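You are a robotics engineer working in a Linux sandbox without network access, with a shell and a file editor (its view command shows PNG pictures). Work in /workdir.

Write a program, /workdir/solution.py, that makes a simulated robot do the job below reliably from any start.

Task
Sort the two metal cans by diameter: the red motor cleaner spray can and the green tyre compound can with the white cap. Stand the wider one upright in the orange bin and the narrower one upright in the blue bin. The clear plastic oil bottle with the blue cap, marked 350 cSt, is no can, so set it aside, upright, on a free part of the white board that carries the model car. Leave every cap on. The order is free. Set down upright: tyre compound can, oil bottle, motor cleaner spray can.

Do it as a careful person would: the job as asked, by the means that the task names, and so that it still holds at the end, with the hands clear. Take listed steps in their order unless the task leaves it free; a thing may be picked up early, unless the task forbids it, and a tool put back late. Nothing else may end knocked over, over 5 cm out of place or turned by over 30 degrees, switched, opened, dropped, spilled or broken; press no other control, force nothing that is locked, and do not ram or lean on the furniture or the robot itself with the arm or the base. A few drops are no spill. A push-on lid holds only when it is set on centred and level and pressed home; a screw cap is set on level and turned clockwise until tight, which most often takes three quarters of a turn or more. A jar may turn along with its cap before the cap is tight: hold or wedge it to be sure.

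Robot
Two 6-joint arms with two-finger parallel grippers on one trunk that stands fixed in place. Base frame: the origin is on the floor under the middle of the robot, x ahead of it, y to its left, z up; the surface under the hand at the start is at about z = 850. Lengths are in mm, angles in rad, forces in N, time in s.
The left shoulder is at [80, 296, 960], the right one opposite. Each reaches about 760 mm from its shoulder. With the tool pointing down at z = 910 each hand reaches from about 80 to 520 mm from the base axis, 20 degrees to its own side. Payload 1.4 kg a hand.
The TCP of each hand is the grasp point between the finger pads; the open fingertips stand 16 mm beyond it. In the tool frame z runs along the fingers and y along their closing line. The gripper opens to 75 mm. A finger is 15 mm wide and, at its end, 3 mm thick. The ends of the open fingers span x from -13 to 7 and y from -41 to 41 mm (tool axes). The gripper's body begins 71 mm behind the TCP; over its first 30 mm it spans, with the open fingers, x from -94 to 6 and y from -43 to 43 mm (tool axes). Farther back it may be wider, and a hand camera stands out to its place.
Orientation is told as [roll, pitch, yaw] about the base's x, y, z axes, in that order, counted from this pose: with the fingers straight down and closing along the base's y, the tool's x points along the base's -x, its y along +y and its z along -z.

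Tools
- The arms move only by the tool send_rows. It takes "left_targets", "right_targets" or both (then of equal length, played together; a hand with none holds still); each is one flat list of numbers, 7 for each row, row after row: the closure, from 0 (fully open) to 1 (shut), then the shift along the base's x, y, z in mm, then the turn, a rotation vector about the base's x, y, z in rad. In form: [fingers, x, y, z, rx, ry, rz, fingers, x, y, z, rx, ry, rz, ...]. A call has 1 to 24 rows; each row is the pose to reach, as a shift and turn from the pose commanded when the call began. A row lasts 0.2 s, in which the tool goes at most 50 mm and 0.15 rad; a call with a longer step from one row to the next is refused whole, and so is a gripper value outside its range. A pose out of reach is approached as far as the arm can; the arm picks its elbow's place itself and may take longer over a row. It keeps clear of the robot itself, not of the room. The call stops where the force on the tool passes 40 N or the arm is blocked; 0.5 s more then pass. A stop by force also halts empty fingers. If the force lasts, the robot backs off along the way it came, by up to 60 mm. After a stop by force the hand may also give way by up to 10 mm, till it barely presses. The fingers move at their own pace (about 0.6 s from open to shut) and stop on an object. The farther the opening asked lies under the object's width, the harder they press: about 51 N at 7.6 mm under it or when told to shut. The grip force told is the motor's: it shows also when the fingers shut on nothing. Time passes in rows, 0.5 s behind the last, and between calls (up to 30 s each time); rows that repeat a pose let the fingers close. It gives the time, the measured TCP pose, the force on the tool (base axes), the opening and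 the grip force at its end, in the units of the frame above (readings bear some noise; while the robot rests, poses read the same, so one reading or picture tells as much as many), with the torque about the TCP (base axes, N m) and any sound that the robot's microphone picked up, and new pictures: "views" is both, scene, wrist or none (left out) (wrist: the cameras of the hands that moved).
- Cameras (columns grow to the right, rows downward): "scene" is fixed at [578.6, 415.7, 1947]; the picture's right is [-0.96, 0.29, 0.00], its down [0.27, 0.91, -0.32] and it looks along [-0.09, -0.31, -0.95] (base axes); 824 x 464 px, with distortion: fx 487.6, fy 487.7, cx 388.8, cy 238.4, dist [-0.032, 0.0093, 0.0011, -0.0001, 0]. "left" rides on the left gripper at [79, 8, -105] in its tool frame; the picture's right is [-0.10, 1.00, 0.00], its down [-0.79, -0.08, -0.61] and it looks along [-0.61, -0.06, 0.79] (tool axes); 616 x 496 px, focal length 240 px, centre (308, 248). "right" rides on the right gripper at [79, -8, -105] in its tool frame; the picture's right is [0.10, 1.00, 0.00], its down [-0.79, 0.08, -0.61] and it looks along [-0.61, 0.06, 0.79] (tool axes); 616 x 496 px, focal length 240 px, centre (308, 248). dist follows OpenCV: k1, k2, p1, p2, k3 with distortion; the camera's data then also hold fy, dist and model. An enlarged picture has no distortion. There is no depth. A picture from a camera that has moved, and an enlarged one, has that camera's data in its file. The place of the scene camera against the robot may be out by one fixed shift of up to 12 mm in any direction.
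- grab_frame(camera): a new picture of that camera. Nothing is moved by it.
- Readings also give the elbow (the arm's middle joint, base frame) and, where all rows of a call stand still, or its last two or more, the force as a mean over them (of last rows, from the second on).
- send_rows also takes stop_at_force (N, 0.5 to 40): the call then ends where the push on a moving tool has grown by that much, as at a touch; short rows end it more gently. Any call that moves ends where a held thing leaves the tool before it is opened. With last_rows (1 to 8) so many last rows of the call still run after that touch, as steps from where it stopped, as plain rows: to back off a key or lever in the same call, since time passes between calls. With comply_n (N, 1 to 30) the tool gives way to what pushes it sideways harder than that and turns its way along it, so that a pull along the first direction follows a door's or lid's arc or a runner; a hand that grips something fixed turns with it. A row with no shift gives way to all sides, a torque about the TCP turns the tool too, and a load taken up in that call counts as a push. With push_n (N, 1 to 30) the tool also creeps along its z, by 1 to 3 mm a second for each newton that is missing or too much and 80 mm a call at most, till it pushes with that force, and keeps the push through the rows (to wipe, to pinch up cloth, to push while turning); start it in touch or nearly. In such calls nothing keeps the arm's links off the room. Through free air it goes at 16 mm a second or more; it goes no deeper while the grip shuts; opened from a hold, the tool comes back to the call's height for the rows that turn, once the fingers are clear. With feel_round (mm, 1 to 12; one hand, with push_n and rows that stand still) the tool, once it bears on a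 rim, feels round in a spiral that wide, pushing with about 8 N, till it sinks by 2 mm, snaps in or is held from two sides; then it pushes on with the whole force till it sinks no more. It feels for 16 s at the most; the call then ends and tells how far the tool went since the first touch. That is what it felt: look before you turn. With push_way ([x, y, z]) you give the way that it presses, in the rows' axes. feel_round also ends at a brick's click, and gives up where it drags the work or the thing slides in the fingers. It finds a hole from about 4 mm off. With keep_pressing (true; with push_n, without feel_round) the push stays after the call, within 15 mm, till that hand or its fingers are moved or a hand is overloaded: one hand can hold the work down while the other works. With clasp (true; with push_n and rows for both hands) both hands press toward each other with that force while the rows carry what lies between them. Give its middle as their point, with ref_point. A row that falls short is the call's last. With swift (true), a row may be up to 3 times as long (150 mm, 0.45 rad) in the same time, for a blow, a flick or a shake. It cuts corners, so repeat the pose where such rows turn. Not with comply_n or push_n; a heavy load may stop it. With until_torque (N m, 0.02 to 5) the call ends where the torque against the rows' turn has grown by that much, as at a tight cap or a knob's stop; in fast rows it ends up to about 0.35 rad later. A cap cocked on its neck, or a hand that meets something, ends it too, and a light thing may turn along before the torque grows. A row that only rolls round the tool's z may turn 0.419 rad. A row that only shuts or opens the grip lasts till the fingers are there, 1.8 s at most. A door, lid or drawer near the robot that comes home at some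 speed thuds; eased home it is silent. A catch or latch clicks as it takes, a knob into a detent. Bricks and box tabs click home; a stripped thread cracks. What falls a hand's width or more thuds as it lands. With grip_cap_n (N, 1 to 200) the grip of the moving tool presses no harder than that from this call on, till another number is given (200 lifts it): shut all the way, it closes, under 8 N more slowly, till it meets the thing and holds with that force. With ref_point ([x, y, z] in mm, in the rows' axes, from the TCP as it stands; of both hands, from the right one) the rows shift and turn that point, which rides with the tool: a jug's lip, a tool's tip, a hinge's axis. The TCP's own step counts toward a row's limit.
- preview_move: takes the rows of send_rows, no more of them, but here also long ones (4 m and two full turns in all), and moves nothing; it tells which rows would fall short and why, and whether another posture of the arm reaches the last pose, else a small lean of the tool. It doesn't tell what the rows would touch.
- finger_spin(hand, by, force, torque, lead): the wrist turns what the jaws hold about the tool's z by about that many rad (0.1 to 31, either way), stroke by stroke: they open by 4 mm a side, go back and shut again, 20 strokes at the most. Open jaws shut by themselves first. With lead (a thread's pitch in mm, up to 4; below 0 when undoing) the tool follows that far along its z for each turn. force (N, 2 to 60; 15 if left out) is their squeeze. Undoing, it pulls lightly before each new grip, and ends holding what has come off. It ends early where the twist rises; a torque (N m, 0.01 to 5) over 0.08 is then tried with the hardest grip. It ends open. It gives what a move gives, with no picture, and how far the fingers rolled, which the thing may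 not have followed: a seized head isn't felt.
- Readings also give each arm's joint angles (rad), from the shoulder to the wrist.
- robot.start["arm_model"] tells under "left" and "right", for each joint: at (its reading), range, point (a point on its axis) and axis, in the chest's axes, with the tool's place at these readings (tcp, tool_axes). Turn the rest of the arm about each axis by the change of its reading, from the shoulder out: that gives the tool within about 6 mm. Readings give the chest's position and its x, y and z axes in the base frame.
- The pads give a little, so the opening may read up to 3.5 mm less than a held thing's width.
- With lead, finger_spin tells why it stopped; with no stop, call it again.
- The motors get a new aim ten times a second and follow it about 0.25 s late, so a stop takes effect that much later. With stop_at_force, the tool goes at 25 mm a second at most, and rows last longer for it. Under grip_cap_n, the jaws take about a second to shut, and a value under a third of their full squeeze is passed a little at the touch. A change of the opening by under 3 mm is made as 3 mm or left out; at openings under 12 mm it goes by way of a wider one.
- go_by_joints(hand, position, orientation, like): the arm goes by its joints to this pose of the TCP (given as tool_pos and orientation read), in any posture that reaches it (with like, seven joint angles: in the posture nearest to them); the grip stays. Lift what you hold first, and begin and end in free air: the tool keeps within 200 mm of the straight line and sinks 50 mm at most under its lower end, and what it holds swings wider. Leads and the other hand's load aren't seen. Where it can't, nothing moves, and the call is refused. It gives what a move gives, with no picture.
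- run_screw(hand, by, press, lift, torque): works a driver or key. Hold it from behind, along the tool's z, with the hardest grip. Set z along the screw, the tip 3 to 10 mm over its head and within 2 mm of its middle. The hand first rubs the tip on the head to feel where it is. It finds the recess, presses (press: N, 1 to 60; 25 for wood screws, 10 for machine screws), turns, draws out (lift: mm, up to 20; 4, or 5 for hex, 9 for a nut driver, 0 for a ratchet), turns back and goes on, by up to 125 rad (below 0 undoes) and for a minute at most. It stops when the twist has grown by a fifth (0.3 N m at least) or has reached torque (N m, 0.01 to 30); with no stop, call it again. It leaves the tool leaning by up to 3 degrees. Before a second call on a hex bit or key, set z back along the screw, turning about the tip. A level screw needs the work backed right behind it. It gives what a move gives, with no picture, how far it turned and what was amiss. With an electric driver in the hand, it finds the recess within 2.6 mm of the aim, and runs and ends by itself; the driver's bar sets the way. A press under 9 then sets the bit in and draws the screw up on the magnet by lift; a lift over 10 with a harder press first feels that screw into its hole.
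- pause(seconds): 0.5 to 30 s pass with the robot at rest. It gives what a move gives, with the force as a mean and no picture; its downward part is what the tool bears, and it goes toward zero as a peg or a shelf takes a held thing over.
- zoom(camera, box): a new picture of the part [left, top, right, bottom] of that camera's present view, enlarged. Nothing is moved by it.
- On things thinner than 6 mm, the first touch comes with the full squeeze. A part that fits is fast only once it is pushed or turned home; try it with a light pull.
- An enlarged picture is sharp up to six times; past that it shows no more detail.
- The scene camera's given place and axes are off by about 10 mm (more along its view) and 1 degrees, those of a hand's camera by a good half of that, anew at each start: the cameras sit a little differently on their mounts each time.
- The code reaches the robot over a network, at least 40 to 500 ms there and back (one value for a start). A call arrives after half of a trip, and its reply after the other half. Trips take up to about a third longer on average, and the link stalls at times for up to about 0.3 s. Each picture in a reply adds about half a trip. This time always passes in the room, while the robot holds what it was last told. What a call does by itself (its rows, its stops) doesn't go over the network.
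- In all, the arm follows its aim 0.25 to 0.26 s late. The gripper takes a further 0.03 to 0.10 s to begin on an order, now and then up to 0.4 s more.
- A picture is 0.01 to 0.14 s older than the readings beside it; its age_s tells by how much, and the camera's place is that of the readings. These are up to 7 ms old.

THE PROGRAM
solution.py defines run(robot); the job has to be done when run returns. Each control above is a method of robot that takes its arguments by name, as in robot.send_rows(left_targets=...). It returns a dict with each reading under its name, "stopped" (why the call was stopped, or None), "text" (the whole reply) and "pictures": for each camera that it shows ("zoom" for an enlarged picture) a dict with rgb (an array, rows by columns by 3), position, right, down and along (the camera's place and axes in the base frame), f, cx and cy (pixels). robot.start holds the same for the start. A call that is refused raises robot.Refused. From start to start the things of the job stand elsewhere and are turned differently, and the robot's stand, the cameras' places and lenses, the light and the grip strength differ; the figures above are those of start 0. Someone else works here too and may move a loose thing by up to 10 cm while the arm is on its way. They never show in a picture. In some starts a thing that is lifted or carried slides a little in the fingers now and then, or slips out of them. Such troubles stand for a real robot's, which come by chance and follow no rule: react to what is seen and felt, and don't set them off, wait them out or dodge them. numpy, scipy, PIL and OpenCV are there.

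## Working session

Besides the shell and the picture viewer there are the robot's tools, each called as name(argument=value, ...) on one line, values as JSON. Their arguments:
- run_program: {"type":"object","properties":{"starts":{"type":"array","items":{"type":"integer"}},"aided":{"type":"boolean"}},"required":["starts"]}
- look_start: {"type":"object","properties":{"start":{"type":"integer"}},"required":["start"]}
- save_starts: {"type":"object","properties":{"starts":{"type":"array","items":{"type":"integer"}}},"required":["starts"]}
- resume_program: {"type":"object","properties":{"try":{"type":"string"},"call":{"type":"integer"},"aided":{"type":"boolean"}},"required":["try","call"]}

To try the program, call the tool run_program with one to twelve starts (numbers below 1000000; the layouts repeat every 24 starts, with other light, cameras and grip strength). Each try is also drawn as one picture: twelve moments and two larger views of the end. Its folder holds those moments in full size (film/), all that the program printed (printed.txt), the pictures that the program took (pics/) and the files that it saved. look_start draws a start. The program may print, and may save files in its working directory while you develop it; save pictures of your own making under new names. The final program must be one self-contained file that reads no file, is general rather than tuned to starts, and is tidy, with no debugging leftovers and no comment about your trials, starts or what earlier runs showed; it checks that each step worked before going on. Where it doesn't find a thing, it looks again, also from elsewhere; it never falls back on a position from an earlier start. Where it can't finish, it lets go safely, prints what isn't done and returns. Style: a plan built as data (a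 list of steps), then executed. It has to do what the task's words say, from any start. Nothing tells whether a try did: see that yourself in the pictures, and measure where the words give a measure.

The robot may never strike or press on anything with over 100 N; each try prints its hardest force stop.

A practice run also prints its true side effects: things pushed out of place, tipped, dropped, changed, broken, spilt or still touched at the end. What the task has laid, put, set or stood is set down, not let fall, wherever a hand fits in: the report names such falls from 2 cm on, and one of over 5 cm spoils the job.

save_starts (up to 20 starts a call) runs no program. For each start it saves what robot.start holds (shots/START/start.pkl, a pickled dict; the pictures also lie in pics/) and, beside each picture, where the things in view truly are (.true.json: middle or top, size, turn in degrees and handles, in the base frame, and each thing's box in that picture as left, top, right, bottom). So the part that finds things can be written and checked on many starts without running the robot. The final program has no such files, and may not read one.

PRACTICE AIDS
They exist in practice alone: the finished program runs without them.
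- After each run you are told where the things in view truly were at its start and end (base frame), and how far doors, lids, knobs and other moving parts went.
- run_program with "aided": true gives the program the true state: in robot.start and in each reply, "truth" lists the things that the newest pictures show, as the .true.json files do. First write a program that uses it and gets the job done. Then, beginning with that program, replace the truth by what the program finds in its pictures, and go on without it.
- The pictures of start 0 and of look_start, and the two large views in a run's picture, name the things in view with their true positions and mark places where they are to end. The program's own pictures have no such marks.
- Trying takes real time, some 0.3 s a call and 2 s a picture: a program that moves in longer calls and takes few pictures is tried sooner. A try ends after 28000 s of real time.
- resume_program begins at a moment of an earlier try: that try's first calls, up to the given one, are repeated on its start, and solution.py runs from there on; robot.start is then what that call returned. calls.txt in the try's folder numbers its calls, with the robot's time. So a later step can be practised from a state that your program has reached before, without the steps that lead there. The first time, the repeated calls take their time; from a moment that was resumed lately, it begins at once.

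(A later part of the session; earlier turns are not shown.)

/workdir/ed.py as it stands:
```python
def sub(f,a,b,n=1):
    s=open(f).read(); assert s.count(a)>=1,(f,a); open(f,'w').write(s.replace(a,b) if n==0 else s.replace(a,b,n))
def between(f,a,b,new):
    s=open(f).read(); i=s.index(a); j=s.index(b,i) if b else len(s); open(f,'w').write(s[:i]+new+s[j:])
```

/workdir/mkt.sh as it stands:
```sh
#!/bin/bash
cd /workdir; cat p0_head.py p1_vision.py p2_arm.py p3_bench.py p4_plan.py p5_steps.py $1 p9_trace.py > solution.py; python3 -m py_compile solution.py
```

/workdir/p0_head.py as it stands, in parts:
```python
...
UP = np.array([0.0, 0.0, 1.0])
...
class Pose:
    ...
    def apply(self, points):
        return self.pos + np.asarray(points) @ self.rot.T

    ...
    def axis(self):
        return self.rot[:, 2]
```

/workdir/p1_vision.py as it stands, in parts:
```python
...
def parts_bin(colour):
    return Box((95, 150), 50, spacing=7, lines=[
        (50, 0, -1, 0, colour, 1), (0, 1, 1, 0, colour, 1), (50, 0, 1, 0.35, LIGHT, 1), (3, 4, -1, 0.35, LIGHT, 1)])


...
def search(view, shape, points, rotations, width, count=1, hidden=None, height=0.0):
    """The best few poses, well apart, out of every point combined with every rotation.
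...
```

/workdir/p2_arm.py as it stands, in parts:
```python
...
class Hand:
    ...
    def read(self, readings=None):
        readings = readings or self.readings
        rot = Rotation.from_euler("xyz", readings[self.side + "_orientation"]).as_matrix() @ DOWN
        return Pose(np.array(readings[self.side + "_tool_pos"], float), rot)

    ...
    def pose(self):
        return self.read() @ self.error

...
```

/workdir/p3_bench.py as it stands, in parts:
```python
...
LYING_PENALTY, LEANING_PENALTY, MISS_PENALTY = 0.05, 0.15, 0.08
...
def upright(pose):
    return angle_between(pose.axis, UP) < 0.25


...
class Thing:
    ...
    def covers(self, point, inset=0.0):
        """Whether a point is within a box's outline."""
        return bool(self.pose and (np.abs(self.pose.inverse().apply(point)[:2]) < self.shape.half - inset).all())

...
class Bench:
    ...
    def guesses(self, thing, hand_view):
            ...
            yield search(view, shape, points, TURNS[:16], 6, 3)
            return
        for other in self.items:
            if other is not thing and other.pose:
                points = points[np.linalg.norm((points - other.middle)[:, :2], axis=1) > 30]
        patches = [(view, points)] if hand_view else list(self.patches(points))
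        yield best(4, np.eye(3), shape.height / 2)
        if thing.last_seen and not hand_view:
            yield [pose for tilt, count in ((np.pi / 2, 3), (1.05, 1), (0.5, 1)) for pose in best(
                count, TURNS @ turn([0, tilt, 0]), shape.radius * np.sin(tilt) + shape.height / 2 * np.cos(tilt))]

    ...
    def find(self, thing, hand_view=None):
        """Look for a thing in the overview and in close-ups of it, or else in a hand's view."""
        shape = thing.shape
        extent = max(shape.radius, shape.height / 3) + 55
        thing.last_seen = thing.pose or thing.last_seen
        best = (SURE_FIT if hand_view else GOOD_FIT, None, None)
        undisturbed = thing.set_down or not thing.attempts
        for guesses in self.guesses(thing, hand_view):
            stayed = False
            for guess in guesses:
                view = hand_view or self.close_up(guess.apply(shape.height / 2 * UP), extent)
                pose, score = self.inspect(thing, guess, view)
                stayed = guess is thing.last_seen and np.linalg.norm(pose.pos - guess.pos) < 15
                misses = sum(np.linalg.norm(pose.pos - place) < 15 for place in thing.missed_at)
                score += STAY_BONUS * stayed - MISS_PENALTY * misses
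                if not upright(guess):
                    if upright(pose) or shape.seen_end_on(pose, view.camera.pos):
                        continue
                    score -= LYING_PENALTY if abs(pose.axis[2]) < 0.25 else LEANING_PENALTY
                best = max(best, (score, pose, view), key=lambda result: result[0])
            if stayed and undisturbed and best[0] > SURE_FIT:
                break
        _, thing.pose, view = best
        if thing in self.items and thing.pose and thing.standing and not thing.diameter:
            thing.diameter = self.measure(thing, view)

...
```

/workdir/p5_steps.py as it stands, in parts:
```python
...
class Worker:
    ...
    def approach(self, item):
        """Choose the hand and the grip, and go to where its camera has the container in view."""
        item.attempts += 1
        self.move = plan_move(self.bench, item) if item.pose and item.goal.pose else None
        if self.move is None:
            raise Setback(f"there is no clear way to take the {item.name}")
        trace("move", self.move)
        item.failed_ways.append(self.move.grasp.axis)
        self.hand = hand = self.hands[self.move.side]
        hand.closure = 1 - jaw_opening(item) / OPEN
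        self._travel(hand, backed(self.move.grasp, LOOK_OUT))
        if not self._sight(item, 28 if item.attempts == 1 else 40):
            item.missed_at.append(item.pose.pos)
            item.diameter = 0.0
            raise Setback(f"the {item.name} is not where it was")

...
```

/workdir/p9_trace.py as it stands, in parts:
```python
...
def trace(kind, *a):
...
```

View /tmp/a.png

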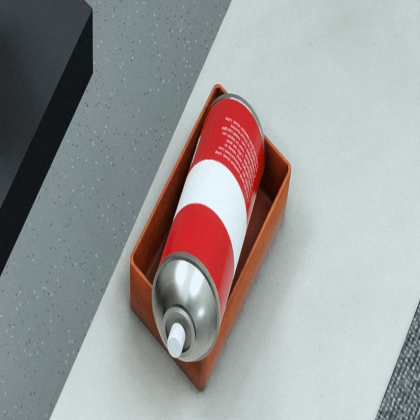

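```bash
cd /workdir && cat > /tmp/sl.py <<'EOF'
import glob,re,collections
C=collections.Counter(); lifts=0; seen=set()
for f in sorted(glob.glob('runs/0[12]*_start*/trace.txt')):
    L=open(f).read().split('\n')
    if any(l.startswith('DROP') for l in L): continue
    step=''; st=f.split('start')[1].split('/')[0]
    for i,l in enumerate(L):
        if l.startswith('step'): step=l[5:]; lifts+=step.startswith('lift')
        if l.startswith('SETBACK') and 'slipped' in l:
            key={'mo':'motor cle','ty':'tyre comp','oi':'damper oi'}[step.split()[1][:2]]
            j=next((j for j in range(i,len(L)) if L[j].startswith('step approach')),len(L))
            t=[re.search(r"\('%s', \[(.*?)\], \S+, (\d+)"%key,x) for x in L[i-2:j]]; t=[x for x in t if x]
            print(f[5:-10],step[:14],t[-1].groups() if t else '',end=' ; ')
print('lifts',lifts)
EOF
python3 /tmp/sl.py
```

```text
011_start1 lift motor cle ('453.0, 455.0, 943.0', '0') ; 011_start7 lift oil bottl  ; 011_start7 lift tyre comp ('505.0, -28.0, 895.0', '0') ; 012_start13 lift motor cle ('511.0, 162.0, 939.0', '0') ; 013_start12 lift tyre comp ('506.0, 19.0, 895.0', '0') ; 015_start20 lift tyre comp ('510.0, -157.0, 876.0', '90') ; 022_start57 lift motor cle ('503.0, -25.0, 939.0', '0') ; 022_start57 lift motor cle ('495.0, -34.0, 939.0', '0') ; 022_start61 carry oil bott ('463.0, 242.0, 869.0', '90') ; 022_start66 lift tyre comp ('522.0, -280.0, 895.0', '0') ; 023_start61 carry tyre com ('523.0, -92.0, 895.0', '0') ; 023_start70 lift motor cle ('490.0, 288.0, 939.0', '0') ; 023_start79 lift motor cle ('520.0, 279.0, 941.0', '3') ; 028_start100 lift tyre comp ('510.0, -75.0, 876.0', '90') ; lifts 305
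```

```bash
cd /workdir && cat p8_hook.py mkt.sh; cat > /tmp/e1.py <<'EOF'
from ed import *
sub('p3_bench.py','((np.pi / 2, 3), (1.05, 1), (0.5, 1))','((np.pi / 2, 3), (1.15, 2), (0.5, 1))')
sub('p3_bench.py','''        undisturbed = thing.set_down or not thing.attempts
''','''        undisturbed = (thing.set_down or not thing.attempts) and thing.last_seen and upright(thing.last_seen)
''')
sub('p3_bench.py','''                    score -= LYING_PENALTY if abs(pose.axis[2]) < 0.25 else LEANING_PENALTY
''','''                    by_bin = any(parts_bin.covers(pose.apply(shape.height / 2 * UP), -15) for parts_bin in self.bins)
                    score -= LYING_PENALTY if by_bin or abs(pose.axis[2]) < 0.25 else LEANING_PENALTY
''')
sub('p5_steps.py','''        if self.move is None:
            raise''','''        if self.move is None:
            if item.pose and not item.standing:
                item.missed_at.append(item.pose.pos)
            raise''')
EOF
PYTHONPATH=. python3 /tmp/e1.py
```

```text
_carry = Worker.carry
_dropped = []


def _test_carry(self, item):
    import random
    rng = random.Random(int(abs(self.hand.robot.start["right_tool_pos"][0] * 10 + self.hand.robot.start["left_tool_pos"][1] * 7)))
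    which = rng.choice(DROP_WHICH)
    if not _dropped and item is self.bench.items[which]:
        _dropped.append(1)
        hand = self.hand
        lifted = hand.pose
        way = rng.uniform(0, 6.28)
        tilt = (0.62 if which == 1 else 0.45) * np.array([np.cos(way), np.sin(way), 0])
        if tilt @ lifted.rot[:, 1] < -0.25:
            tilt = -tilt
        load = hand.load_pose
        hand.move(Pose(load.pos - 45 * UP, turn(tilt) @ load.rot) @ hand.held.inverse(), step=15)
        trace("DROP", item.name, tilt)
        hand.closure = 0.0
        hand.send(np.zeros((3, 6)))
        hand.move(lifted.shifted(15 * UP))
        hand.load = None
        hand.closure = 1
        hand.send(np.zeros((4, 6)))
        raise Setback("test drop")
    _carry(self, item)


Worker.carry = _test_carry
DROP_WHICH = [1, 2]
#!/bin/bash
cd /workdir; cat p0_head.py p1_vision.py p2_arm.py p3_bench.py p4_plan.py p5_steps.py $1 p9_trace.py > solution.py; python3 -m py_compile solution.py
```

```bash
cd /workdir && ls && wc -l p*.py && cat mk.sh mkfinal.sh
```

```text
__pycache__
base.py
cands.pkl
corr.pkl
data.py
dev.py
ds.py
ed.py
ends.py
final_v1.py
keep.py
kin.py
loads.pkl
loads2.pkl
lst.py
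margins.py
misses.py
mk.sh
mkds.py
mkfinal.sh
mkt.sh
mont.py
moved.py
nudges.py
old1
ov1.py
p0_head.py
p1_vision.py
p2_arm.py
p3_bench.py
p4_plan.py
p5_steps.py
p8_blind.py
p8_hook.py
p8_move.py
p9_trace.py
pics
probe_touch.py
runs
shots
slips.py
solution.py
start0
story.py
summ.py
t1.py
t10.py
t11.py
t12.py
t13.py
t14.py
t15.py
t16.py
t17.out
t17.py
t18.py
t19.py
t2.py
t20.py
t21.py
t22.py
t23.py
t24.py
t25.py
t26.py
t27.py
t28.py
t29.py
t3.py
t30.py
t31.py
t32.py
t33.py
t34.py
t35.py
t4.py
t5.py
t6.py
t7.py
t8.py
t9.py
tilt.py
truecam.pkl
v
zooms.pkl
   68 p0_head.py
  329 p1_vision.py
  363 p2_arm.py
  303 p3_bench.py
  195 p4_plan.py
  283 p5_steps.py
   18 p8_blind.py
   33 p8_hook.py
   37 p8_move.py
   86 p9_trace.py
   17 probe_touch.py
 1732 total
#!/bin/bash
cd /workdir; cat p0_head.py p1_vision.py p2_arm.py p3_bench.py p4_plan.py p5_steps.py p9_trace.py > solution.py; python3 -m py_compile solution.py
#!/bin/bash
cd /workdir; cat p0_head.py p1_vision.py p2_arm.py p3_bench.py p4_plan.py p5_steps.py | grep -v '^\s*trace(' | python3 -c "import sys; print(sys.stdin.read().rstrip())" > solution.py; python3 -m py_compile solution.py
```

```bash
cd /workdir && cat p0_head.py p2_arm.py p3_bench.py
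```

```text
"""Sort two cans into bins by diameter and stand an oil bottle on the set-up board.

The scene camera maps the bench; each grasp and each set-down is then guided by the camera of
the hand that does it. Lengths are in mm, angles in rad, poses in the robot's base frame.
"""
from dataclasses import dataclass, field
from itertools import permutations

import cv2
import numpy as np
from scipy import ndimage
from scipy.spatial.distance import cdist
from scipy.spatial.transform import Rotation

TABLE = 850.0
UP = np.array([0.0, 0.0, 1.0])
DOWN = np.diag([-1.0, 1.0, -1.0])
SIDE = {"left": 1, "right": -1}


def turn(vector):
    return Rotation.from_rotvec(vector).as_matrix()


def turn_between(start, end):
    return Rotation.from_matrix(end @ start.T).as_rotvec()


def about_z(angle):
    return turn(np.multiply.outer(angle, UP))


def unit(vector):
    return vector / (np.linalg.norm(vector, axis=-1, keepdims=True) + 1e-9)


def tipping(start, end):
    """The shortest turn that takes one direction to another."""
    axis = np.cross(start, end)
    return turn(unit(axis) * np.arctan2(np.linalg.norm(axis), start @ end))


def angle_between(first, second):
    return np.arccos(np.clip(unit(first) @ unit(second), -1, 1))


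@dataclass
class Pose:
    pos: np.ndarray
    rot: np.ndarray = field(default_factory=lambda: np.eye(3))

    def __matmul__(self, other):
        return Pose(self.pos + self.rot @ other.pos, self.rot @ other.rot)

    def inverse(self):
        return Pose(-self.rot.T @ self.pos, self.rot.T)

    def apply(self, points):
        return self.pos + np.asarray(points) @ self.rot.T

    def shifted(self, shift):
        return Pose(self.pos + shift, self.rot)

    @property
    def axis(self):
        return self.rot[:, 2]


# ---------------------------------------------------------------- reach and clearance

OPEN, PALM, FINGER_EDGE, FINGER_END = 75.0, 71.0, 7.0, 16.0
UPPER_ARM, FOREARM, FOREARM_BEND, WRIST_LINK = 264.0, 252.3, 0.24, 74.0
WRIST = np.array([-43.5, 0.0, -166.6])
SHOULDER_OUT, SHOULDER_HEIGHT = 20.0, 960.0
WANTED_CLEARANCE = 25.0
TALL = TABLE + 90
BLOCKED = 1000.0


class Setback(Exception):
    """A step did not work; the bench has to be looked at afresh."""


def arm_base(side):
    return np.array([60.0, 300.0 * SIDE[side], 0.0])


def bearing(side, point):
    away = point - arm_base(side)
    return np.arctan2(away[1], away[0])


def aim(yaw, pitch):
    """The tool's axes with the fingers raised from straight down by pitch, toward yaw."""
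    return about_z(yaw) @ turn([0, -pitch, 0]) @ DOWN


def strain(side, positions, rotations):
    """The cost of each tool pose: it grows near the arm's limits and is BLOCKED beyond them."""
    wrist = positions + rotations @ WRIST - arm_base(side)
    out = unit(wrist * [1, 1, 0])
    across = np.stack([-out[..., 1], out[..., 0], out[..., 2]], -1)
    along = rotations[..., 2]
    sway = np.abs(np.arcsin(np.clip((along * across).sum(-1), -1, 1)))
    pitch = np.arctan2((along * out).sum(-1), along[..., 2]) % (2 * np.pi)
    roll = np.abs(np.arctan2((rotations[..., 0] * across).sum(-1), (rotations[..., 1] * across).sum(-1)))
    ahead = (wrist * out).sum(-1) - SHOULDER_OUT - WRIST_LINK * np.sin(pitch)
    above = wrist[..., 2] - SHOULDER_HEIGHT - WRIST_LINK * np.cos(pitch)
    span = np.hypot(ahead, above)
    upper = np.arctan2(ahead, above) - np.arccos(
        np.clip((UPPER_ARM ** 2 + span ** 2 - FOREARM ** 2) / (2 * UPPER_ARM * span), -1, 1))
    fore = np.arctan2(ahead - UPPER_ARM * np.sin(upper), above - UPPER_ARM * np.cos(upper))
    margin = np.min([(UPPER_ARM + FOREARM - 8 - span) / 200, (span - 120) / 200, upper + 1.45,
                     1.48 - np.abs(pitch - fore - FOREARM_BEND), 1.48 - sway, 2.0 - roll], axis=0)
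    return 3 * (sway + roll) + 600 * np.maximum(0.26 - margin, 0) ** 2 + BLOCKED * (margin < 0)


def within_reach(side, pose):
    """The pose, drawn in toward its arm's base as far as it takes to reach it with ease."""
    steps = np.arange(0, 250, 5)
    positions = pose.pos + np.outer(steps, unit((arm_base(side) - pose.pos) * [1, 1, 0]))
    costs = strain(side, positions, np.broadcast_to(pose.rot, (len(steps), 3, 3))) + 0.4 * steps
    return Pose(positions[costs.argmin()], pose.rot)


def straightened(side, pose):
    """The pose, turned about the vertical until the fingers point straight out from the arm's base."""
    ahead = np.cross(pose.rot[:, 1], UP)
    return Pose(pose.pos, about_z(bearing(side, pose.pos) - np.arctan2(ahead[1], ahead[0])) @ pose.rot)


def rest_pose(side):
    return Pose(arm_base(side) + [110, 240 * SIDE[side], 1130], aim(1.14 * SIDE[side], 0.7))


def halfway(side, start, end):
    """The pose midway between two, with the wrist turned half of its own way."""
    first, last = (about_z(-bearing(side, pose.pos)) @ pose.rot for pose in (start, end))
    position = (start.pos + end.pos) / 2
    return Pose(position, about_z(bearing(side, position)) @ turn(turn_between(first, last) / 2) @ first)


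def sweep(path):
    """Closely spaced positions and rotations along a path of poses."""
    positions, rotations = [], []
    for start, end in zip(path, path[1:]):
        shift, rotation = end.pos - start.pos, turn_between(start.rot, end.rot)
        share = np.linspace(0, 1, 2 + int(max(np.linalg.norm(shift) / 14, np.linalg.norm(rotation) / 0.1)))[:, None]
        positions.append(start.pos + share * shift)
        rotations.append(turn(share * rotation) @ start.rot)
    return np.concatenate(positions), np.concatenate(rotations)


def hand_balls(gap):
    """The hand as balls (x, y, z, radius, is a finger) in the tool frame."""
    finger = [(2, 2, 11, 4), (-8, 2, 11, 4), (1, 3, -3, 5), (-16, 3, -5, 5), (-2, 7, -22, 8), (-28, 6, -24, 8),
              (-5, 11, -46, 13), (-35, 10, -48, 13), (-62, 6, -48, 10), (-85, 6, -60, 10)]
    balls = [(x, s * (gap / 2 + y), z, r, 1) for x, y, z, r in finger for s in (-1, 1)]
    balls += [(x, y, -84, 18, 0) for x in (-10, -45, -80) for y in (-30, 0, 30)]
    balls += [(-44, 0, z, r, 0) for z, r in ((-120, 35), (-165, 35), (-205, 42), (-245, 45))]
    balls += [(-100, 0, -166, 35, 0), (20, 0, -110, 8, 0), (50, 0, -110, 8, 0), (85, 0, -113, 19, 0)]
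    return np.array(balls, float)


def loaded_balls(shape, held):
    """The hand and the skin of what it holds, as balls."""
    angle, z = np.meshgrid(np.arange(10) * np.pi / 5, np.linspace(0, shape.height - 25, 5))
    points = held.apply(vectors(shape.radius * np.cos(angle), shape.radius * np.sin(angle), z).reshape(-1, 3))
    return np.vstack([hand_balls(2 * shape.radius), np.column_stack([points, np.tile([1, 0], (len(points), 1))])])


@dataclass
class Room:
    """What is in the way: upright pillars (x, y, radius, top), and a floor for all but the fingers."""

    pillars: np.ndarray
    floor: float

    def gaps(self, side, path, balls):
        """The least gap that the balls keep on a path of tool poses, to the floor and to the pillars of each height.

        The gap to the floor is negative, too, where the path leaves the arm's reach.
        """
        positions, rotations = sweep(path)
        beyond = np.count_nonzero(strain(side, positions[1:], rotations[1:]) >= BLOCKED)
        if beyond > 3:
            return {TABLE: -200.0}
        centres = positions[:, None] + balls[:, :3] @ rotations.transpose(0, 2, 1)
        bottoms = centres[..., 2] - balls[:, 3]
        gap = (bottoms - np.where(balls[:, 4] > 0, TABLE + 3, self.floor)).min()
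        gaps = {TABLE: min(gap, WANTED_CLEARANCE) - 30 * beyond}
        radii = np.broadcast_to(balls[:, 3], bottoms.shape)
        for top in np.unique(self.pillars[:, 3]):
            group, low = self.pillars[self.pillars[:, 3] == top], bottoms < top + WANTED_CLEARANCE
            if low.any():
                beside = (cdist(centres[low][:, :2], group[:, :2]) - group[:, 2]).min(1)
                above = centres[low][:, 2] - top
                apart = np.where((beside > 0) & (above > 0), np.hypot(beside, above), np.maximum(beside, above))
                gaps[top] = min((apart - radii[low]).min(), WANTED_CLEARANCE)
        return gaps

    def clearance(self, side, path, balls):
        return min(self.gaps(side, path, balls).values())

    def cost(self, side, path, balls):
        """The cost of the narrowest gap on a path, with more for coming near what is tall enough to topple."""
        gaps = self.gaps(side, path, balls)
        least = min(gaps.values())
        tall = min([WANTED_CLEARANCE] + [gap for top, gap in gaps.items() if top > TALL])
        return ((WANTED_CLEARANCE - least) ** 2 + 2 * (WANTED_CLEARANCE - tall) ** 2) / 30 + BLOCKED * (least < -2)

    def route(self, side, start, goal, balls):
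        """The lowest clear way from start to goal, as waypoints, and whether it is clear.

        It rises, crosses, if need be on a curve or with the wrist straightened, and comes down.
        """
        best, widest = [goal], -np.inf
        lowest = max(start.pos[2], goal.pos[2])
        attainable = min(self.clearance(side, [end, end], balls) for end in (start, goal))
        for ends in ((start, goal), (straightened(side, start), straightened(side, goal))):
            for height in np.arange(lowest, max(lowest + 1, 1260), 25):
                up, over = (within_reach(side, Pose(np.r_[end.pos[:2], height], end.rot)) for end in ends)
                middle = halfway(side, up, over) if height > lowest else halfway(side, start, goal)
                inward = unit((arm_base(side) - middle.pos) * [1, 1, 0])
                for detour in ([], [middle], [middle.shifted(70 * inward)], [middle.shifted(-70 * inward)]):
                    path = [up, *detour, over, goal] if height > lowest else [*detour, goal]
                    gap = self.clearance(side, [start] + path, balls)
                    if gap > widest + 2:
                        best, widest = path, gap
                    if gap > max(attainable, 0) - 3:
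                        return path, True
        return best, widest > min(attainable, 3) - 3


def behind_capsule(eye, points, start, end, radius):
    """Which points a rod of this radius hides from the eye."""
    rays, rod, offset = points - eye, end - start, start - eye
    rr, rd, dd = (rays * rays).sum(-1), rays @ rod, rod @ rod
    along_rod = np.clip((rd * (rays @ offset) - rr * (offset @ rod)) / (rr * dd - rd * rd + 1e-9), 0, 1)
    nearest = offset + along_rod[..., None] * rod
    along_ray = np.clip((nearest * rays).sum(-1) / rr, 0, 1)
    return np.linalg.norm(nearest - along_ray[..., None] * rays, axis=-1) < radius


# ---------------------------------------------------------------- the hands


def centred(held):
    """A pose in the tool frame, as the shut fingers force it: midway between them and parallel to them."""
    return Pose(held.pos * [1, 0, 1], tipping(held.axis, held.axis * [1, 0, 1]) @ held.rot)


class Hand:
    """One arm. Poses are true poses: the motors' reading, corrected by what the camera has seen."""

    def __init__(self, robot, side, readings):
        self.robot, self.side, self.readings = robot, side, readings
        self.error = Pose(np.zeros(3))
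        self.mount = None
        self.closure = 0.0
        self.load, self.held = None, None
        self.wall, self.pattern = None, None

    def read(self, readings=None):
        readings = readings or self.readings
        rot = Rotation.from_euler("xyz", readings[self.side + "_orientation"]).as_matrix() @ DOWN
        return Pose(np.array(readings[self.side + "_tool_pos"], float), rot)

    @property
    def pose(self):
        return self.read() @ self.error

    @property
    def load_pose(self):
        return self.pose @ self.held

    @property
    def gap(self):
        return self.readings[self.side + "_finger_gap"]

    @property
    def resting(self):
        return np.linalg.norm(self.pose.pos - rest_pose(self.side).pos) < 30

    @property
    def hold(self):
        """How far below its shoulder the fingers still reach along the load."""
        (x, _, z), (dx, _, dz) = self.held.pos, self.held.axis
        lowest = max((x - FINGER_EDGE) / max(-dx, 0.1), (z - FINGER_END) / max(-dz, 0.1))
        return self.load.shape.shoulder - lowest

    def balls(self):
        return loaded_balls(self.load.shape, self.held) if self.load else hand_balls(self.gap)

    def send(self, rows, **options):
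        """Play rows of shifts and turns; a stop or a lost load is a Setback."""
        targets = [float(value) for row in rows for value in (self.closure, *row)]
        reply = self.robot.send_rows(**{self.side + "_targets": targets}, views="none", **options)
        self.readings.update(reply)
        trace("send", self, reply)
        if self.load and self.gap < 8:
            name, self.load = self.load.name, None
            raise Setback(f"the {name} slipped out of the hand")
        if reply["stopped"]:
            raise Setback(reply["stopped"])

    def change_to(self, target):
        """The shift and the turn that take the hand to a pose."""
        start, end = self.read(), target @ self.error.inverse()
        return np.r_[end.pos - start.pos, turn_between(start.rot, end.rot)]

    def glide(self, change, step):
        """Make a change of pose in eased rows."""
        count = int(np.ceil(max(np.linalg.norm(change[:3]), 320 * np.linalg.norm(change[3:]), 1) / step))
        shares = np.cumsum([0, 0.5] + [1.0] * (count - 1) + [0.5]) / count
        for first in range(0, count + 1, 24):
            self.send(np.outer(shares[first + 1:first + 25] - shares[first], change))

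    def move(self, target, step=35.0, tolerance=10.0):
        """Go straight to a pose and make up for the joints' friction; back off from what does not give way."""
        for attempt in range(3):
            change = self.change_to(target)
            self.glide(change, step)
            offset = self.pose.pos - target.pos
            miss, push = np.linalg.norm(offset), unit(offset) @ self.readings[self.side + "_force"]
            trace("short", attempt, miss, push, offset)
            if miss < tolerance:
                return
            if attempt and miss > 12 and push > 12 and offset[2] > -6:
                self.glide(-3 * change * [1, 1, 1, 0, 0, 0], step)
                raise Setback(f"something is in the way of the {self.side} hand")
        if miss > 50:
            raise Setback(f"the {self.side} hand fell {miss:.0f} mm short")

    def follow(self, path, step=35.0):
        for waypoint in path:
            change = self.change_to(waypoint)
            if np.linalg.norm(change[:3]) > 6 or np.linalg.norm(change[3:]) > 0.04:
                self.move(waypoint, step)

    def sink(self, rows, change=np.zeros(6)):
        """Creep down until the load bears on something, making a small change of pose; gives how far it sank."""
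        height = self.pose.pos[2]
        shares = np.minimum(np.arange(1, rows + 1) / 4, 1)
        self.send(np.outer(shares, change), push_n=2, push_way=[0, 0, -1])
< truncated lines 346-477 >
...d (np.abs(self.pose.inverse().apply(point)[:2]) < self.shape.half - inset).all())

    def pillars(self, pose=None):
        """The room that it takes up, as upright pillars (x, y, radius, top)."""
        pose, shape = pose or self.pose, self.shape
        if isinstance(shape, Box):
            points = pose.apply(shape.rows[shape.rows[:, 2] == shape.height, :3])[:, :2]
            return np.unique(np.column_stack([points, np.tile([1, TABLE + shape.height], (len(points), 1))]), axis=0)
        points = pose.apply(np.outer(np.linspace(0, shape.height, 9), UP))
        top = points[:, 2].max() + shape.radius * np.hypot(*pose.axis[:2])
        return np.column_stack([points[:, :2], np.tile([shape.radius, top], (9, 1))])

    def hides(self, eye, points, pose=None):
        """Which points it hides from the eye."""
        pose, shape = pose or self.pose, self.shape
        if isinstance(shape, Box):
            eye, points = pose.inverse().apply(eye), pose.inverse().apply(points)
            z = points[..., 2:]
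            at_rim = points + (eye - points) * np.maximum(shape.height - z, 0) / (eye[2] - z)
            return np.not_equal(*((np.abs(part[..., :2]) < shape.half).all(-1) for part in (points, at_rim)))
        ends = pose.apply(np.outer([0.4 * shape.radius, shape.height - shape.radius], UP))
        return behind_capsule(eye, points, *ends, shape.radius + 3)


class Bench:
    """What stands where, as the scene camera shows it."""

    def __init__(self, robot):
        self.robot = robot
        self.spray_can = Thing("motor cleaner spray can", SPRAY_CAN, RED, grip_heights=(122,))
        self.tyre_can = Thing("tyre compound can", TYRE_CAN, GREEN, grip_heights=(36, 45, 54))
        self.bottle = Thing("oil bottle", OIL_BOTTLE, BLUE, grip_heights=(44, 54, 64))
        self.orange_bin, self.blue_bin = Thing("orange bin", ORANGE_BIN, ORANGE), Thing("blue bin", BLUE_BIN, BLUE)
        self.board, self.cup = Thing("white board", BOARD, LIGHT), Thing("clear cup", CLEAR_CUP, HAZE)
        self.items = [self.tyre_can, self.spray_can, self.bottle]
        self.bins = [self.orange_bin, self.blue_bin]
        self.correction = None
        self.overview, self.first_overview, self.patch_views = None, None, {}
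        self.board_spots = []
        self.clutter = np.zeros((0, 4))

    def room(self, without=None, poses=None, floor=SMALL_THINGS_TOP):
        """Everything in the way, with one thing left out and some at other poses."""
        things = [thing for thing in self.items + self.bins + [self.cup] if thing.pose and thing is not without]
        pillars = [thing.pillars((poses or {}).get(thing)) for thing in things]
        return Room(np.vstack([self.clutter] + pillars), floor)

    def support(self, point):
        """The height of what a thing at this point rests on."""
        if self.board.covers(point):
            return TABLE + BOARD.height
        return TABLE + BIN_FLOOR * any(parts_bin.covers(point) for parts_bin in self.bins)

    def hidden_in(self, view, *left_out):
        """A test for the points that other things hide, apart from those left out."""
        others = [thing for thing in self.items + self.bins if thing.pose and thing not in left_out]
        return lambda points: np.any([np.zeros(points.shape[:-1], bool)]
                                     + [thing.hides(view.camera.pos, points) for thing in others], axis=0)

    def take_overview(self):
        """A new picture from the scene camera, whose place is checked against the robot's chest plate."""
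        reply = self.robot.grab_frame(camera="scene")
        picture = reply["pictures"]["scene"]
        if self.correction is None:
            view, plate = View(picture), CHEST_PLATE_POSE
            guess, = search(view, CHEST_PLATE, plate.pos + grid([-80, -80, 0], [80, 80, 0], 4), plate.rot, 6)
            seen, score = fit(view, CHEST_PLATE, guess, [9, 9, 14] + [0.017] * 3, prior=plate,
                              pivot=view.camera.pos, reaches=(20, 15, 10, 8, 6, 4, 3))
            trace("plate", score, seen.pos - plate.pos)
            self.correction = plate @ seen.inverse() if score > GOOD_FIT else Pose(np.zeros(3))
        self.overview, self.patch_views = View(picture, self.correction), {}
        self.first_overview = self.first_overview or self.overview
        self.overview.compare(self.first_overview)

    def close_up(self, point, extent):
        """An enlarged view of what lies within this extent of a point."""
        view = self.overview
        half = max(38, extent * view.pixels_per_mm(point))
        centre = np.clip(view.project(point), 10, view.size - 10)
        box = np.r_[np.maximum(centre - half, 0), np.minimum(centre + half, view.size)]
        reply = self.robot.zoom(camera="scene", box=[int(value) for value in box])
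        return View(reply["pictures"]["zoom"], self.correction)

    def patches(self, points):
        """The points in groups, each with an enlarged view of its part of the bench."""
        corner = np.array(WORK_AREA[0]) - 1
        cells = (points - corner) // PATCH
        for cell in map(tuple, np.unique(cells, axis=0)):
            if cell not in self.patch_views:
                self.patch_views[cell] = self.close_up(corner + np.add(cell, [0.5, 0.5, 0.3]) * PATCH, PATCH)
            yield self.patch_views[cell], points[(cells == cell).all(1)]

    def guesses(self, thing, hand_view):
        """Lists of poses that a thing may have: where it was, then the best matches standing, then tipped.

        Once a hand's camera has seen it, the scene camera looks for it only where the bench has changed.
        """
        def best(count, turns, rise):
            found = [(rate(view, shape, pose, 2.5) + CAP_BONUS * shape.cap_evidence(view, pose), pose)
                     for view, part in patches
                     for pose in search(view, shape, part + rise * UP, turns, 2.5, 3, height=shape.height / 2)]
            return [pose for _, pose in sorted(found, key=lambda result: -result[0])[:count]]

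        shape, view = thing.shape, hand_view or self.overview
        if thing.last_seen:
            yield [thing.last_seen]
        if thing is self.board:
            yield search(view, shape, grid(*BOARD_AREA, 12), about_z(np.linspace(-0.3, 0.3, 11)), 10, count=3)
            return
        points = grid(*WORK_AREA, 3 if thing in self.items else 7)
        if hand_view:
            points = points[np.linalg.norm(points - view.camera.pos, axis=1) < HAND_CAMERA_RANGE]
        elif thing.sighted:
            points = points[view.tint(CHANGED, points + 0.4 * shape.height * UP, shape.radius + 5) > 0.12]
        if thing in self.bins:
            points = points[view.tint(thing.colour, points + 30 * UP, 50) > 0.03]
            yield search(view, shape, points, TURNS[:16], 6, 3)
            return
        for other in self.items:
            if other is not thing and other.pose:
                points = points[np.linalg.norm((points - other.middle)[:, :2], axis=1) > 30]
        patches = [(view, points)] if hand_view else list(self.patches(points))
        yield best(4, np.eye(3), shape.height / 2)
        if thing.last_seen and not hand_view:
            yield [pose for tilt, count in ((np.pi / 2, 3), (1.15, 2), (0.5, 1)) for pose in best(
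                count, TURNS @ turn([0, tilt, 0]), shape.radius * np.sin(tilt) + shape.height / 2 * np.cos(tilt))]

    def inspect(self, thing, guess, view):
        """Fit a thing near a guessed pose; gives the pose and its score."""
        shape, hidden = thing.shape, self.hidden_in(view, thing)
        middle = guess.apply(shape.height / 2 * UP)
        sine, cosine = np.hypot(*guess.axis[:2]), abs(guess.axis[2])
        if isinstance(shape, Box):
            middle[2] = TABLE + shape.height / 2
            turns = about_z(np.arctan2(guess.rot[1, 0], guess.rot[0, 0]) + np.linspace(-12, 12, 9) / shape.radius)
            slack = [10, 10, 1, 0.005, 0.005, 0.1]
        elif sine < 0.25:
            middle[2] = self.support(middle) + shape.height / 2
            turns, slack = np.eye(3), [10, 10, 1, 0.035, 0.035, 0]
        else:
            middle[2] = self.support(middle) + shape.radius * sine + shape.height / 2 * cosine
            turns = about_z(np.linspace(-0.15, 0.15, 5)) @ guess.rot
            slack = [10, 10, 1 + 15 * sine * cosine, 0.02 + 0.3 * cosine, 0.02 + 0.3 * cosine, 0.2]
        points = middle + grid([-20, -20, 0], [20, 20, 0], 2.5)
        guess, = search(view, shape, points, turns, 2.5, 1, hidden, shape.height / 2)
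        pivot = guess.pos if sine < 0.25 else guess.apply(shape.height / 2 * UP)
        pose, score = fit(view, shape, guess, slack, hidden, pivot=pivot, reaches=(6, 4, 3, 2, 1.5))
        if isinstance(shape, Round):
            score += CAP_BONUS * shape.cap_evidence(view, pose)
        trace("inspect", thing.name, pose.pos, pose.axis, score)
        return pose, score

    def find(self, thing, hand_view=None):
        """Look for a thing in the overview and in close-ups of it, or else in a hand's view."""
        shape = thing.shape
        extent = max(shape.radius, shape.height / 3) + 55
        thing.last_seen = thing.pose or thing.last_seen
        best = (SURE_FIT if hand_view else GOOD_FIT, None, None)
        undisturbed = (thing.set_down or not thing.attempts) and thing.last_seen and upright(thing.last_seen)
        for guesses in self.guesses(thing, hand_view):
            stayed = False
            for guess in guesses:
                view = hand_view or self.close_up(guess.apply(shape.height / 2 * UP), extent)
                pose, score = self.inspect(thing, guess, view)
                stayed = guess is thing.last_seen and np.linalg.norm(pose.pos - guess.pos) < 15
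                misses = sum(np.linalg.norm(pose.pos - place) < 15 for place in thing.missed_at)
                score += STAY_BONUS * stayed - MISS_PENALTY * misses
                if not upright(guess):
                    if upright(pose) or shape.seen_end_on(pose, view.camera.pos):
                        continue
                    by_bin = any(parts_bin.covers(pose.apply(shape.height / 2 * UP), -15) for parts_bin in self.bins)
                    score -= LYING_PENALTY if by_bin or abs(pose.axis[2]) < 0.25 else LEANING_PENALTY
                best = max(best, (score, pose, view), key=lambda result: result[0])
            if stayed and undisturbed and best[0] > SURE_FIT:
                break
        _, thing.pose, view = best
        if thing in self.items and thing.pose and thing.standing and not thing.diameter:
            thing.diameter = self.measure(thing, view)

    @staticmethod
    def measure(thing, view):
        """A standing container's diameter, from how large it appears."""
        scales = np.linspace(0.8, 1.25, 46)
        top = thing.pose.apply(thing.shape.height * 0.85 * UP)
        positions = thing.pose.pos + np.outer(1 / scales - 1, top - view.camera.pos)
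        scores = match(view, thing.shape, positions, np.tile(thing.pose.rot, (len(scales), 1, 1)), 1.0)
        return 2 * thing.shape.radius * scales[scores.argmax()]

    def map_cup(self):
        """Find the clear cup that stands on the bare part of the bench."""
        def verified(guess):
            view = self.close_up(guess.apply(CLEAR_CUP.height * UP), 160)
            pose, = search(view, CLEAR_CUP, guess.pos + grid([-15, -15, 0], [15, 15, 0], 1.5), np.eye(3), 2)
            trace("cup", pose.pos, rate(view, CLEAR_CUP, pose, 2))
            return rate(view, CLEAR_CUP, pose, 2), pose

        if self.cup.pose and verified(self.cup.pose)[0] > SURE_FIT:
            return
        points = self.free_points(grid(*BARE_AREA, 3), 15, self.cup)
        guesses = search(self.overview, CLEAR_CUP, points, np.eye(3), 3, count=4)
        score, pose = max(map(verified, guesses), key=lambda result: result[0])
        if score > (SURE_FIT if self.cup.pose else GOOD_FIT):
            self.cup.pose = pose

    def map_board(self):
        """Note what stands on the board, and the free spots on it that are nearest to the robot."""
        pose, cell = self.board.pose, 3.0
        view = self.close_up(pose.apply([-70, 0, BOARD.height]), 230)
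        x, y = np.meshgrid(*(np.arange(-half + 4, half - 3, cell) for half in BOARD.half), indexing="ij")
        points = pose.apply(vectors(x, y, BOARD.height))
        pixels = view.project(points)
        light, shown = view.sample(LIGHT, pixels), view.contains(pixels)
        coloured = np.max([view.sample(channel, pixels) for channel in (RED, BLUE, YELLOW)], axis=0) > 0.2
        free = shown & ~coloured & (light > 0.68 * np.percentile(light[shown], 85))
        taken = ndimage.binary_opening(~free, np.ones((2, 2)))
        unknown = points[::2, ::2][(taken & ~self.hidden_in(view)(points))[::2, ::2]]
        self.clutter = np.array([(*point[:2], 4, CAR_TOP) for point in unknown]).reshape(-1, 4)
        if self.bottle.pose:
            taken &= ~self.bottle.hides(view.camera.pos, points)
        space = ndimage.distance_transform_edt(np.pad(~taken, 1))[1:-1, 1:-1] * cell
        peaks = (space > 30) & (space >= np.minimum(ndimage.maximum_filter(space, (1, 15)), 42))
        self.board_spots = []
        for spot in points[peaks][np.argsort(points[peaks][:, 0] - 2 * np.minimum(space[peaks], 42))]:
            if len(self.board_spots) < 8 and all(np.linalg.norm(spot - other) > 22 for other in self.board_spots):
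                self.board_spots.append(spot)
        trace("spots", np.array(self.board_spots))

    def free_points(self, points, space, without):
        """Those of the points that have this much space round them, with one thing left out."""
        pillars = self.room(without).pillars
        apart = np.concatenate([(cdist(part[:, :2], pillars[:, :2]) - pillars[:, 2]).min(1, initial=np.inf)
                                for part in np.array_split(points, 20)])
        return points[apart > space]

    def survey(self):
        self.take_overview()
        for thing in [self.board] + self.items + self.bins:
            self.find(thing)

    def map_surroundings(self):
        self.map_cup()
        if self.board.pose:
            self.map_board()

    def missing(self):
        return [thing for thing in [self.board] + self.items + self.bins if thing.pose is None]

    def assign_goals(self):
        """The wider can goes to the orange bin, the narrower to the blue one, the bottle to the board."""
        narrower, wider = sorted((self.spray_can, self.tyre_can), key=lambda can: can.diameter or 2 * can.shape.radius)
        wider.goal, narrower.goal, self.bottle.goal = self.orange_bin, self.blue_bin, self.board

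    def in_place(self, item):
        """Whether a container is seen standing in or on its goal."""
        inset = item.shape.radius - (0 if item.goal is self.board else 6)
        return bool(item.pose and item.goal and item.standing and item.goal.covers(item.pose.pos, inset))
```

```bash
cd /workdir && cat p4_plan.py
```

```text
# ---------------------------------------------------------------- choosing how to do each job

LOOK_OUT = 130.0
CARRY_HEIGHT = TABLE + 88
WORKING_FLOOR, LOWEST_FLOOR = TABLE + 30, TABLE + 5
STOP_AREA = ([350, -500, TABLE], [490, 500, TABLE])
LYING = turn([0, np.pi / 2, 0])


@dataclass
class Move:
    """How a container is taken to its goal, or to a stop on the way if goal is None."""

    item: Thing
    side: str
    grasp: Pose
    target: Pose
    goal: Thing
    floor: float
    cost: float


def backed(pose, distance):
    return pose.shifted(-distance * pose.axis)


def jaw_opening(item):
    return min(OPEN, 2 * item.shape.radius + 26)


def release_opening(item):
    return min(OPEN, 2 * item.shape.radius + 14)


def cheapest(options, *extra_costs):
    """The (cost, option) that is lowest once each extra_cost(option), which is never negative, is added."""
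    best = (BLOCKED, None)
    for cost, option in sorted(options, key=lambda pair: pair[0]):
        for extra_cost in extra_costs:
            if cost < best[0]:
                cost += extra_cost(option)
        if cost < best[0]:
            best = (cost, option)
    return best


def hover(side, target, held, back=0.0, aside=0.0):
    """The tool's pose with its load at carrying height over a target, or back and aside from there."""
    tool = target @ held.inverse()
    forward = unit(tool.axis * [1, 1, 0])
    shift = (CARRY_HEIGHT - target.pos[2]) * UP - back * forward + aside * np.cross(UP, forward)
    return within_reach(side, tool.shifted(shift))


def viewpoint(hand, move, room):
    """A pose near the target from which the hand's camera sees the goal past the load."""
    def extra_cost(pose):
        return room.cost(hand.side, [pose, above], hand.balls())

    above = hover(hand.side, move.target, hand.held)
    aside = 3 * max(hand.load.shape.radius - 10, 0) * (move.goal.shape is not BOARD)
    options = []
    for share in (1, -1, 0.6, -0.6, 0):
        pose = hover(hand.side, move.target, hand.held, back=45, aside=share * aside)
        options.append((12 * (1 - abs(share)) + 0.02 * np.linalg.norm(pose.pos - hand.pose.pos), pose))
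    return cheapest(options, extra_cost)[1] or above


def grips(item):
    """The ways to hold a container, as (cost, tool pose in the container's frame).

    A low grip is the safer one, and the palm has to stay clear of the container's top.
    """
    if item.standing:
        return [(10 * abs(pitch - 0.7) + (height - min(item.grip_heights)), Pose(height * UP, aim(0, pitch)))
                for height in item.grip_heights for pitch in np.arange(0.4, 1.25, 0.1)
                if (item.shape.height - height) * np.cos(pitch) + 15 * np.sin(pitch) < PALM - 6]
    point = np.array([-5.0, 0.0, max(item.grip_heights)])
    return [(5 * abs(pitch - 1.2), Pose(point, aim(0, pitch) @ about_z(flip)))
            for pitch in np.arange(0.55, 2.5, 0.15) for flip in (0, np.pi)]


def destinations(side, bench, item, poses=None):
    """Where a container may be set down, as (cost, pose, goal).

    A free spot serves as a stop when it has first to be stood up, turned, or brought within the other arm's reach.
    """
    shape, goal, found = item.shape, item.goal, []
    if item.standing:
        others = [other.pillars((poses or {}).get(other)) for other in bench.items if other.pose and other is not item]
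        others = np.vstack([np.zeros((0, 4))] + others)
        places = bench.board_spots if goal is bench.board else [goal.pose.pos + BIN_FLOOR * UP]
        for rank, place in enumerate(places):
            if (np.linalg.norm(others[:, :2] - place[:2], axis=1) > others[:, 2] + shape.radius + 2).all():
                found += [(0.5 * rank, Pose(place, rot), goal) for rot in TURNS]
    for spot in bench.free_points(grid(*STOP_AREA, 45), shape.radius + 30, item):
        if bench.support(spot) > TABLE:
            continue
        if item.standing:
            gain = np.linalg.norm(item.pose.pos - goal.pose.pos) - np.linalg.norm(spot - goal.pose.pos)
            found += [(200 - 0.1 * gain, Pose(spot, rot), None) for rot in TURNS if gain > 60]
            continue
        away = 0.05 * np.linalg.norm(spot - item.middle)
        found += [(away, Pose(spot, rot), None) for rot in TURNS]
        for rot in TURNS[::2] @ LYING:
            askew = angle_between(rot[:, 2], (arm_base(side) - spot) * [1, 1, 0])
            lying = Pose(spot + shape.radius * UP - shape.height / 2 * rot[:, 2], rot)
            found.append((200 + away + 30 * askew, lying, None))
    return found


def plan_target(side, item, held, places, room):
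    """The best (cost, (target, goal)) among the places for a container that is held like this."""
    def extra_cost(option):
        tool = option[0] @ grip
        above = hover(side, option[0], held)
        cost = room.cost(side, [above, tool, backed(tool, 80)], hand_balls(release_opening(item)))
        if not item.standing and cost < BLOCKED:
            cost += room.cost(side, [above, tool.shifted(30 * UP)], loaded_balls(item.shape, held))
        return cost

    grip, balls = held.inverse(), hand_balls(release_opening(item))
    if not places:
        return BLOCKED, None
    positions, rotations = (np.array([getattr(pose, part) for _, pose, _ in places]) for part in ("pos", "rot"))
    positions, rotations = positions + rotations @ grip.pos, rotations @ grip.rot
    bottoms = positions[:, 2:] + rotations[:, 2] @ balls[:, :3].T - balls[:, 3]
    too_low = (bottoms[:, balls[:, 4] == 0] < room.floor - 2).any(1) | (bottoms < TABLE).any(1)
    costs = strain(side, positions, rotations) + BLOCKED * too_low
    options = [(cost + more, (pose, goal)) for (cost, pose, goal), more in zip(places, costs) if more < BLOCKED]
    return cheapest(sorted(options, key=lambda pair: pair[0])[:60], extra_cost)


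def plan_move(bench, item, poses=None, floor=WORKING_FLOOR):
    """The best Move for a container, with the other things at these poses; None if there is none."""
    def known_cost(option):
        return BLOCKED * (targets.get(option[:2], (0,))[0] >= BLOCKED)

    def grasp_cost(option):
        side, _, grasp = option
        raised = within_reach(side, grasp.shifted(50 * UP))
        return room.cost(side, [backed(grasp, LOOK_OUT), grasp, raised], hand_balls(jaw_opening(item)))

    def target_cost(option):
        side, way, _ = option
        if (side, way) not in targets:
            targets[side, way] = plan_target(side, item, ways[way][1].inverse(), places[side], room)
        return targets[side, way][0]

    def travel_cost(option):
        side, way, grasp = option
        held, (_, (target, _)) = ways[way][1].inverse(), targets[side, way]
        lifted = within_reach(side, grasp.shifted((CARRY_HEIGHT - item.pose.pos[2]) * UP))
        trips = ((whole_room, rest_pose(side), backed(grasp, LOOK_OUT), hand_balls(jaw_opening(item))),
                 (room, lifted, hover(side, target, held), loaded_balls(item.shape, held)))
        return sum(space.cost(side, [start] + space.route(side, start, end, balls)[0], balls)
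                   for space, start, end, balls in trips)

    floor = floor if item.standing else LOWEST_FLOOR
    room, whole_room = bench.room(item, poses, floor), bench.room(None, poses, floor)
    places = {side: destinations(side, bench, item, poses) for side in SIDE}
    ways, targets = grips(item), {}
    options = []
    for way, (cost, grip) in enumerate(ways):
        rotations = item.pose.rot @ TURNS
        positions, rotations = item.pose.pos + rotations @ grip.pos, rotations @ grip.rot
        repeats = sum(rotations[:, :, 2] @ axis > 0.96 for axis in item.failed_ways)
        for side in SIDE:
            costs = cost + 8 * repeats + strain(side, positions, rotations) + BLOCKED * (rotations[:, 2, 2] > 0)
            options += [(costs[i], (side, way, Pose(positions[i], rotations[i])))
                        for i in np.flatnonzero(costs < BLOCKED)]
    cost, best = cheapest(options, known_cost, grasp_cost, target_cost, travel_cost)
    if best is None:
        return plan_move(bench, item, poses, LOWEST_FLOOR) if floor > LOWEST_FLOOR else None
    side, way, grasp = best
    return Move(item, side, grasp, *targets[side, way][1], floor, cost + 100 * (floor == LOWEST_FLOOR))


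def choose_order(bench, items):
    """The containers that can be moved, in the order in which they are least in one another's way."""
    moves = {}

    def outcome(order):
        cost, poses = 0.0, {}
        for item in order:
            key = (item, frozenset(poses))
            if key not in moves:
                moves[key] = plan_move(bench, item, poses)
            if moves[key]:
                cost, poses = cost + moves[key].cost - BLOCKED, {**poses, item: moves[key].target}
        return cost, list(poses)

    return min(map(outcome, permutations(items)), key=lambda result: result[0])[1]
```

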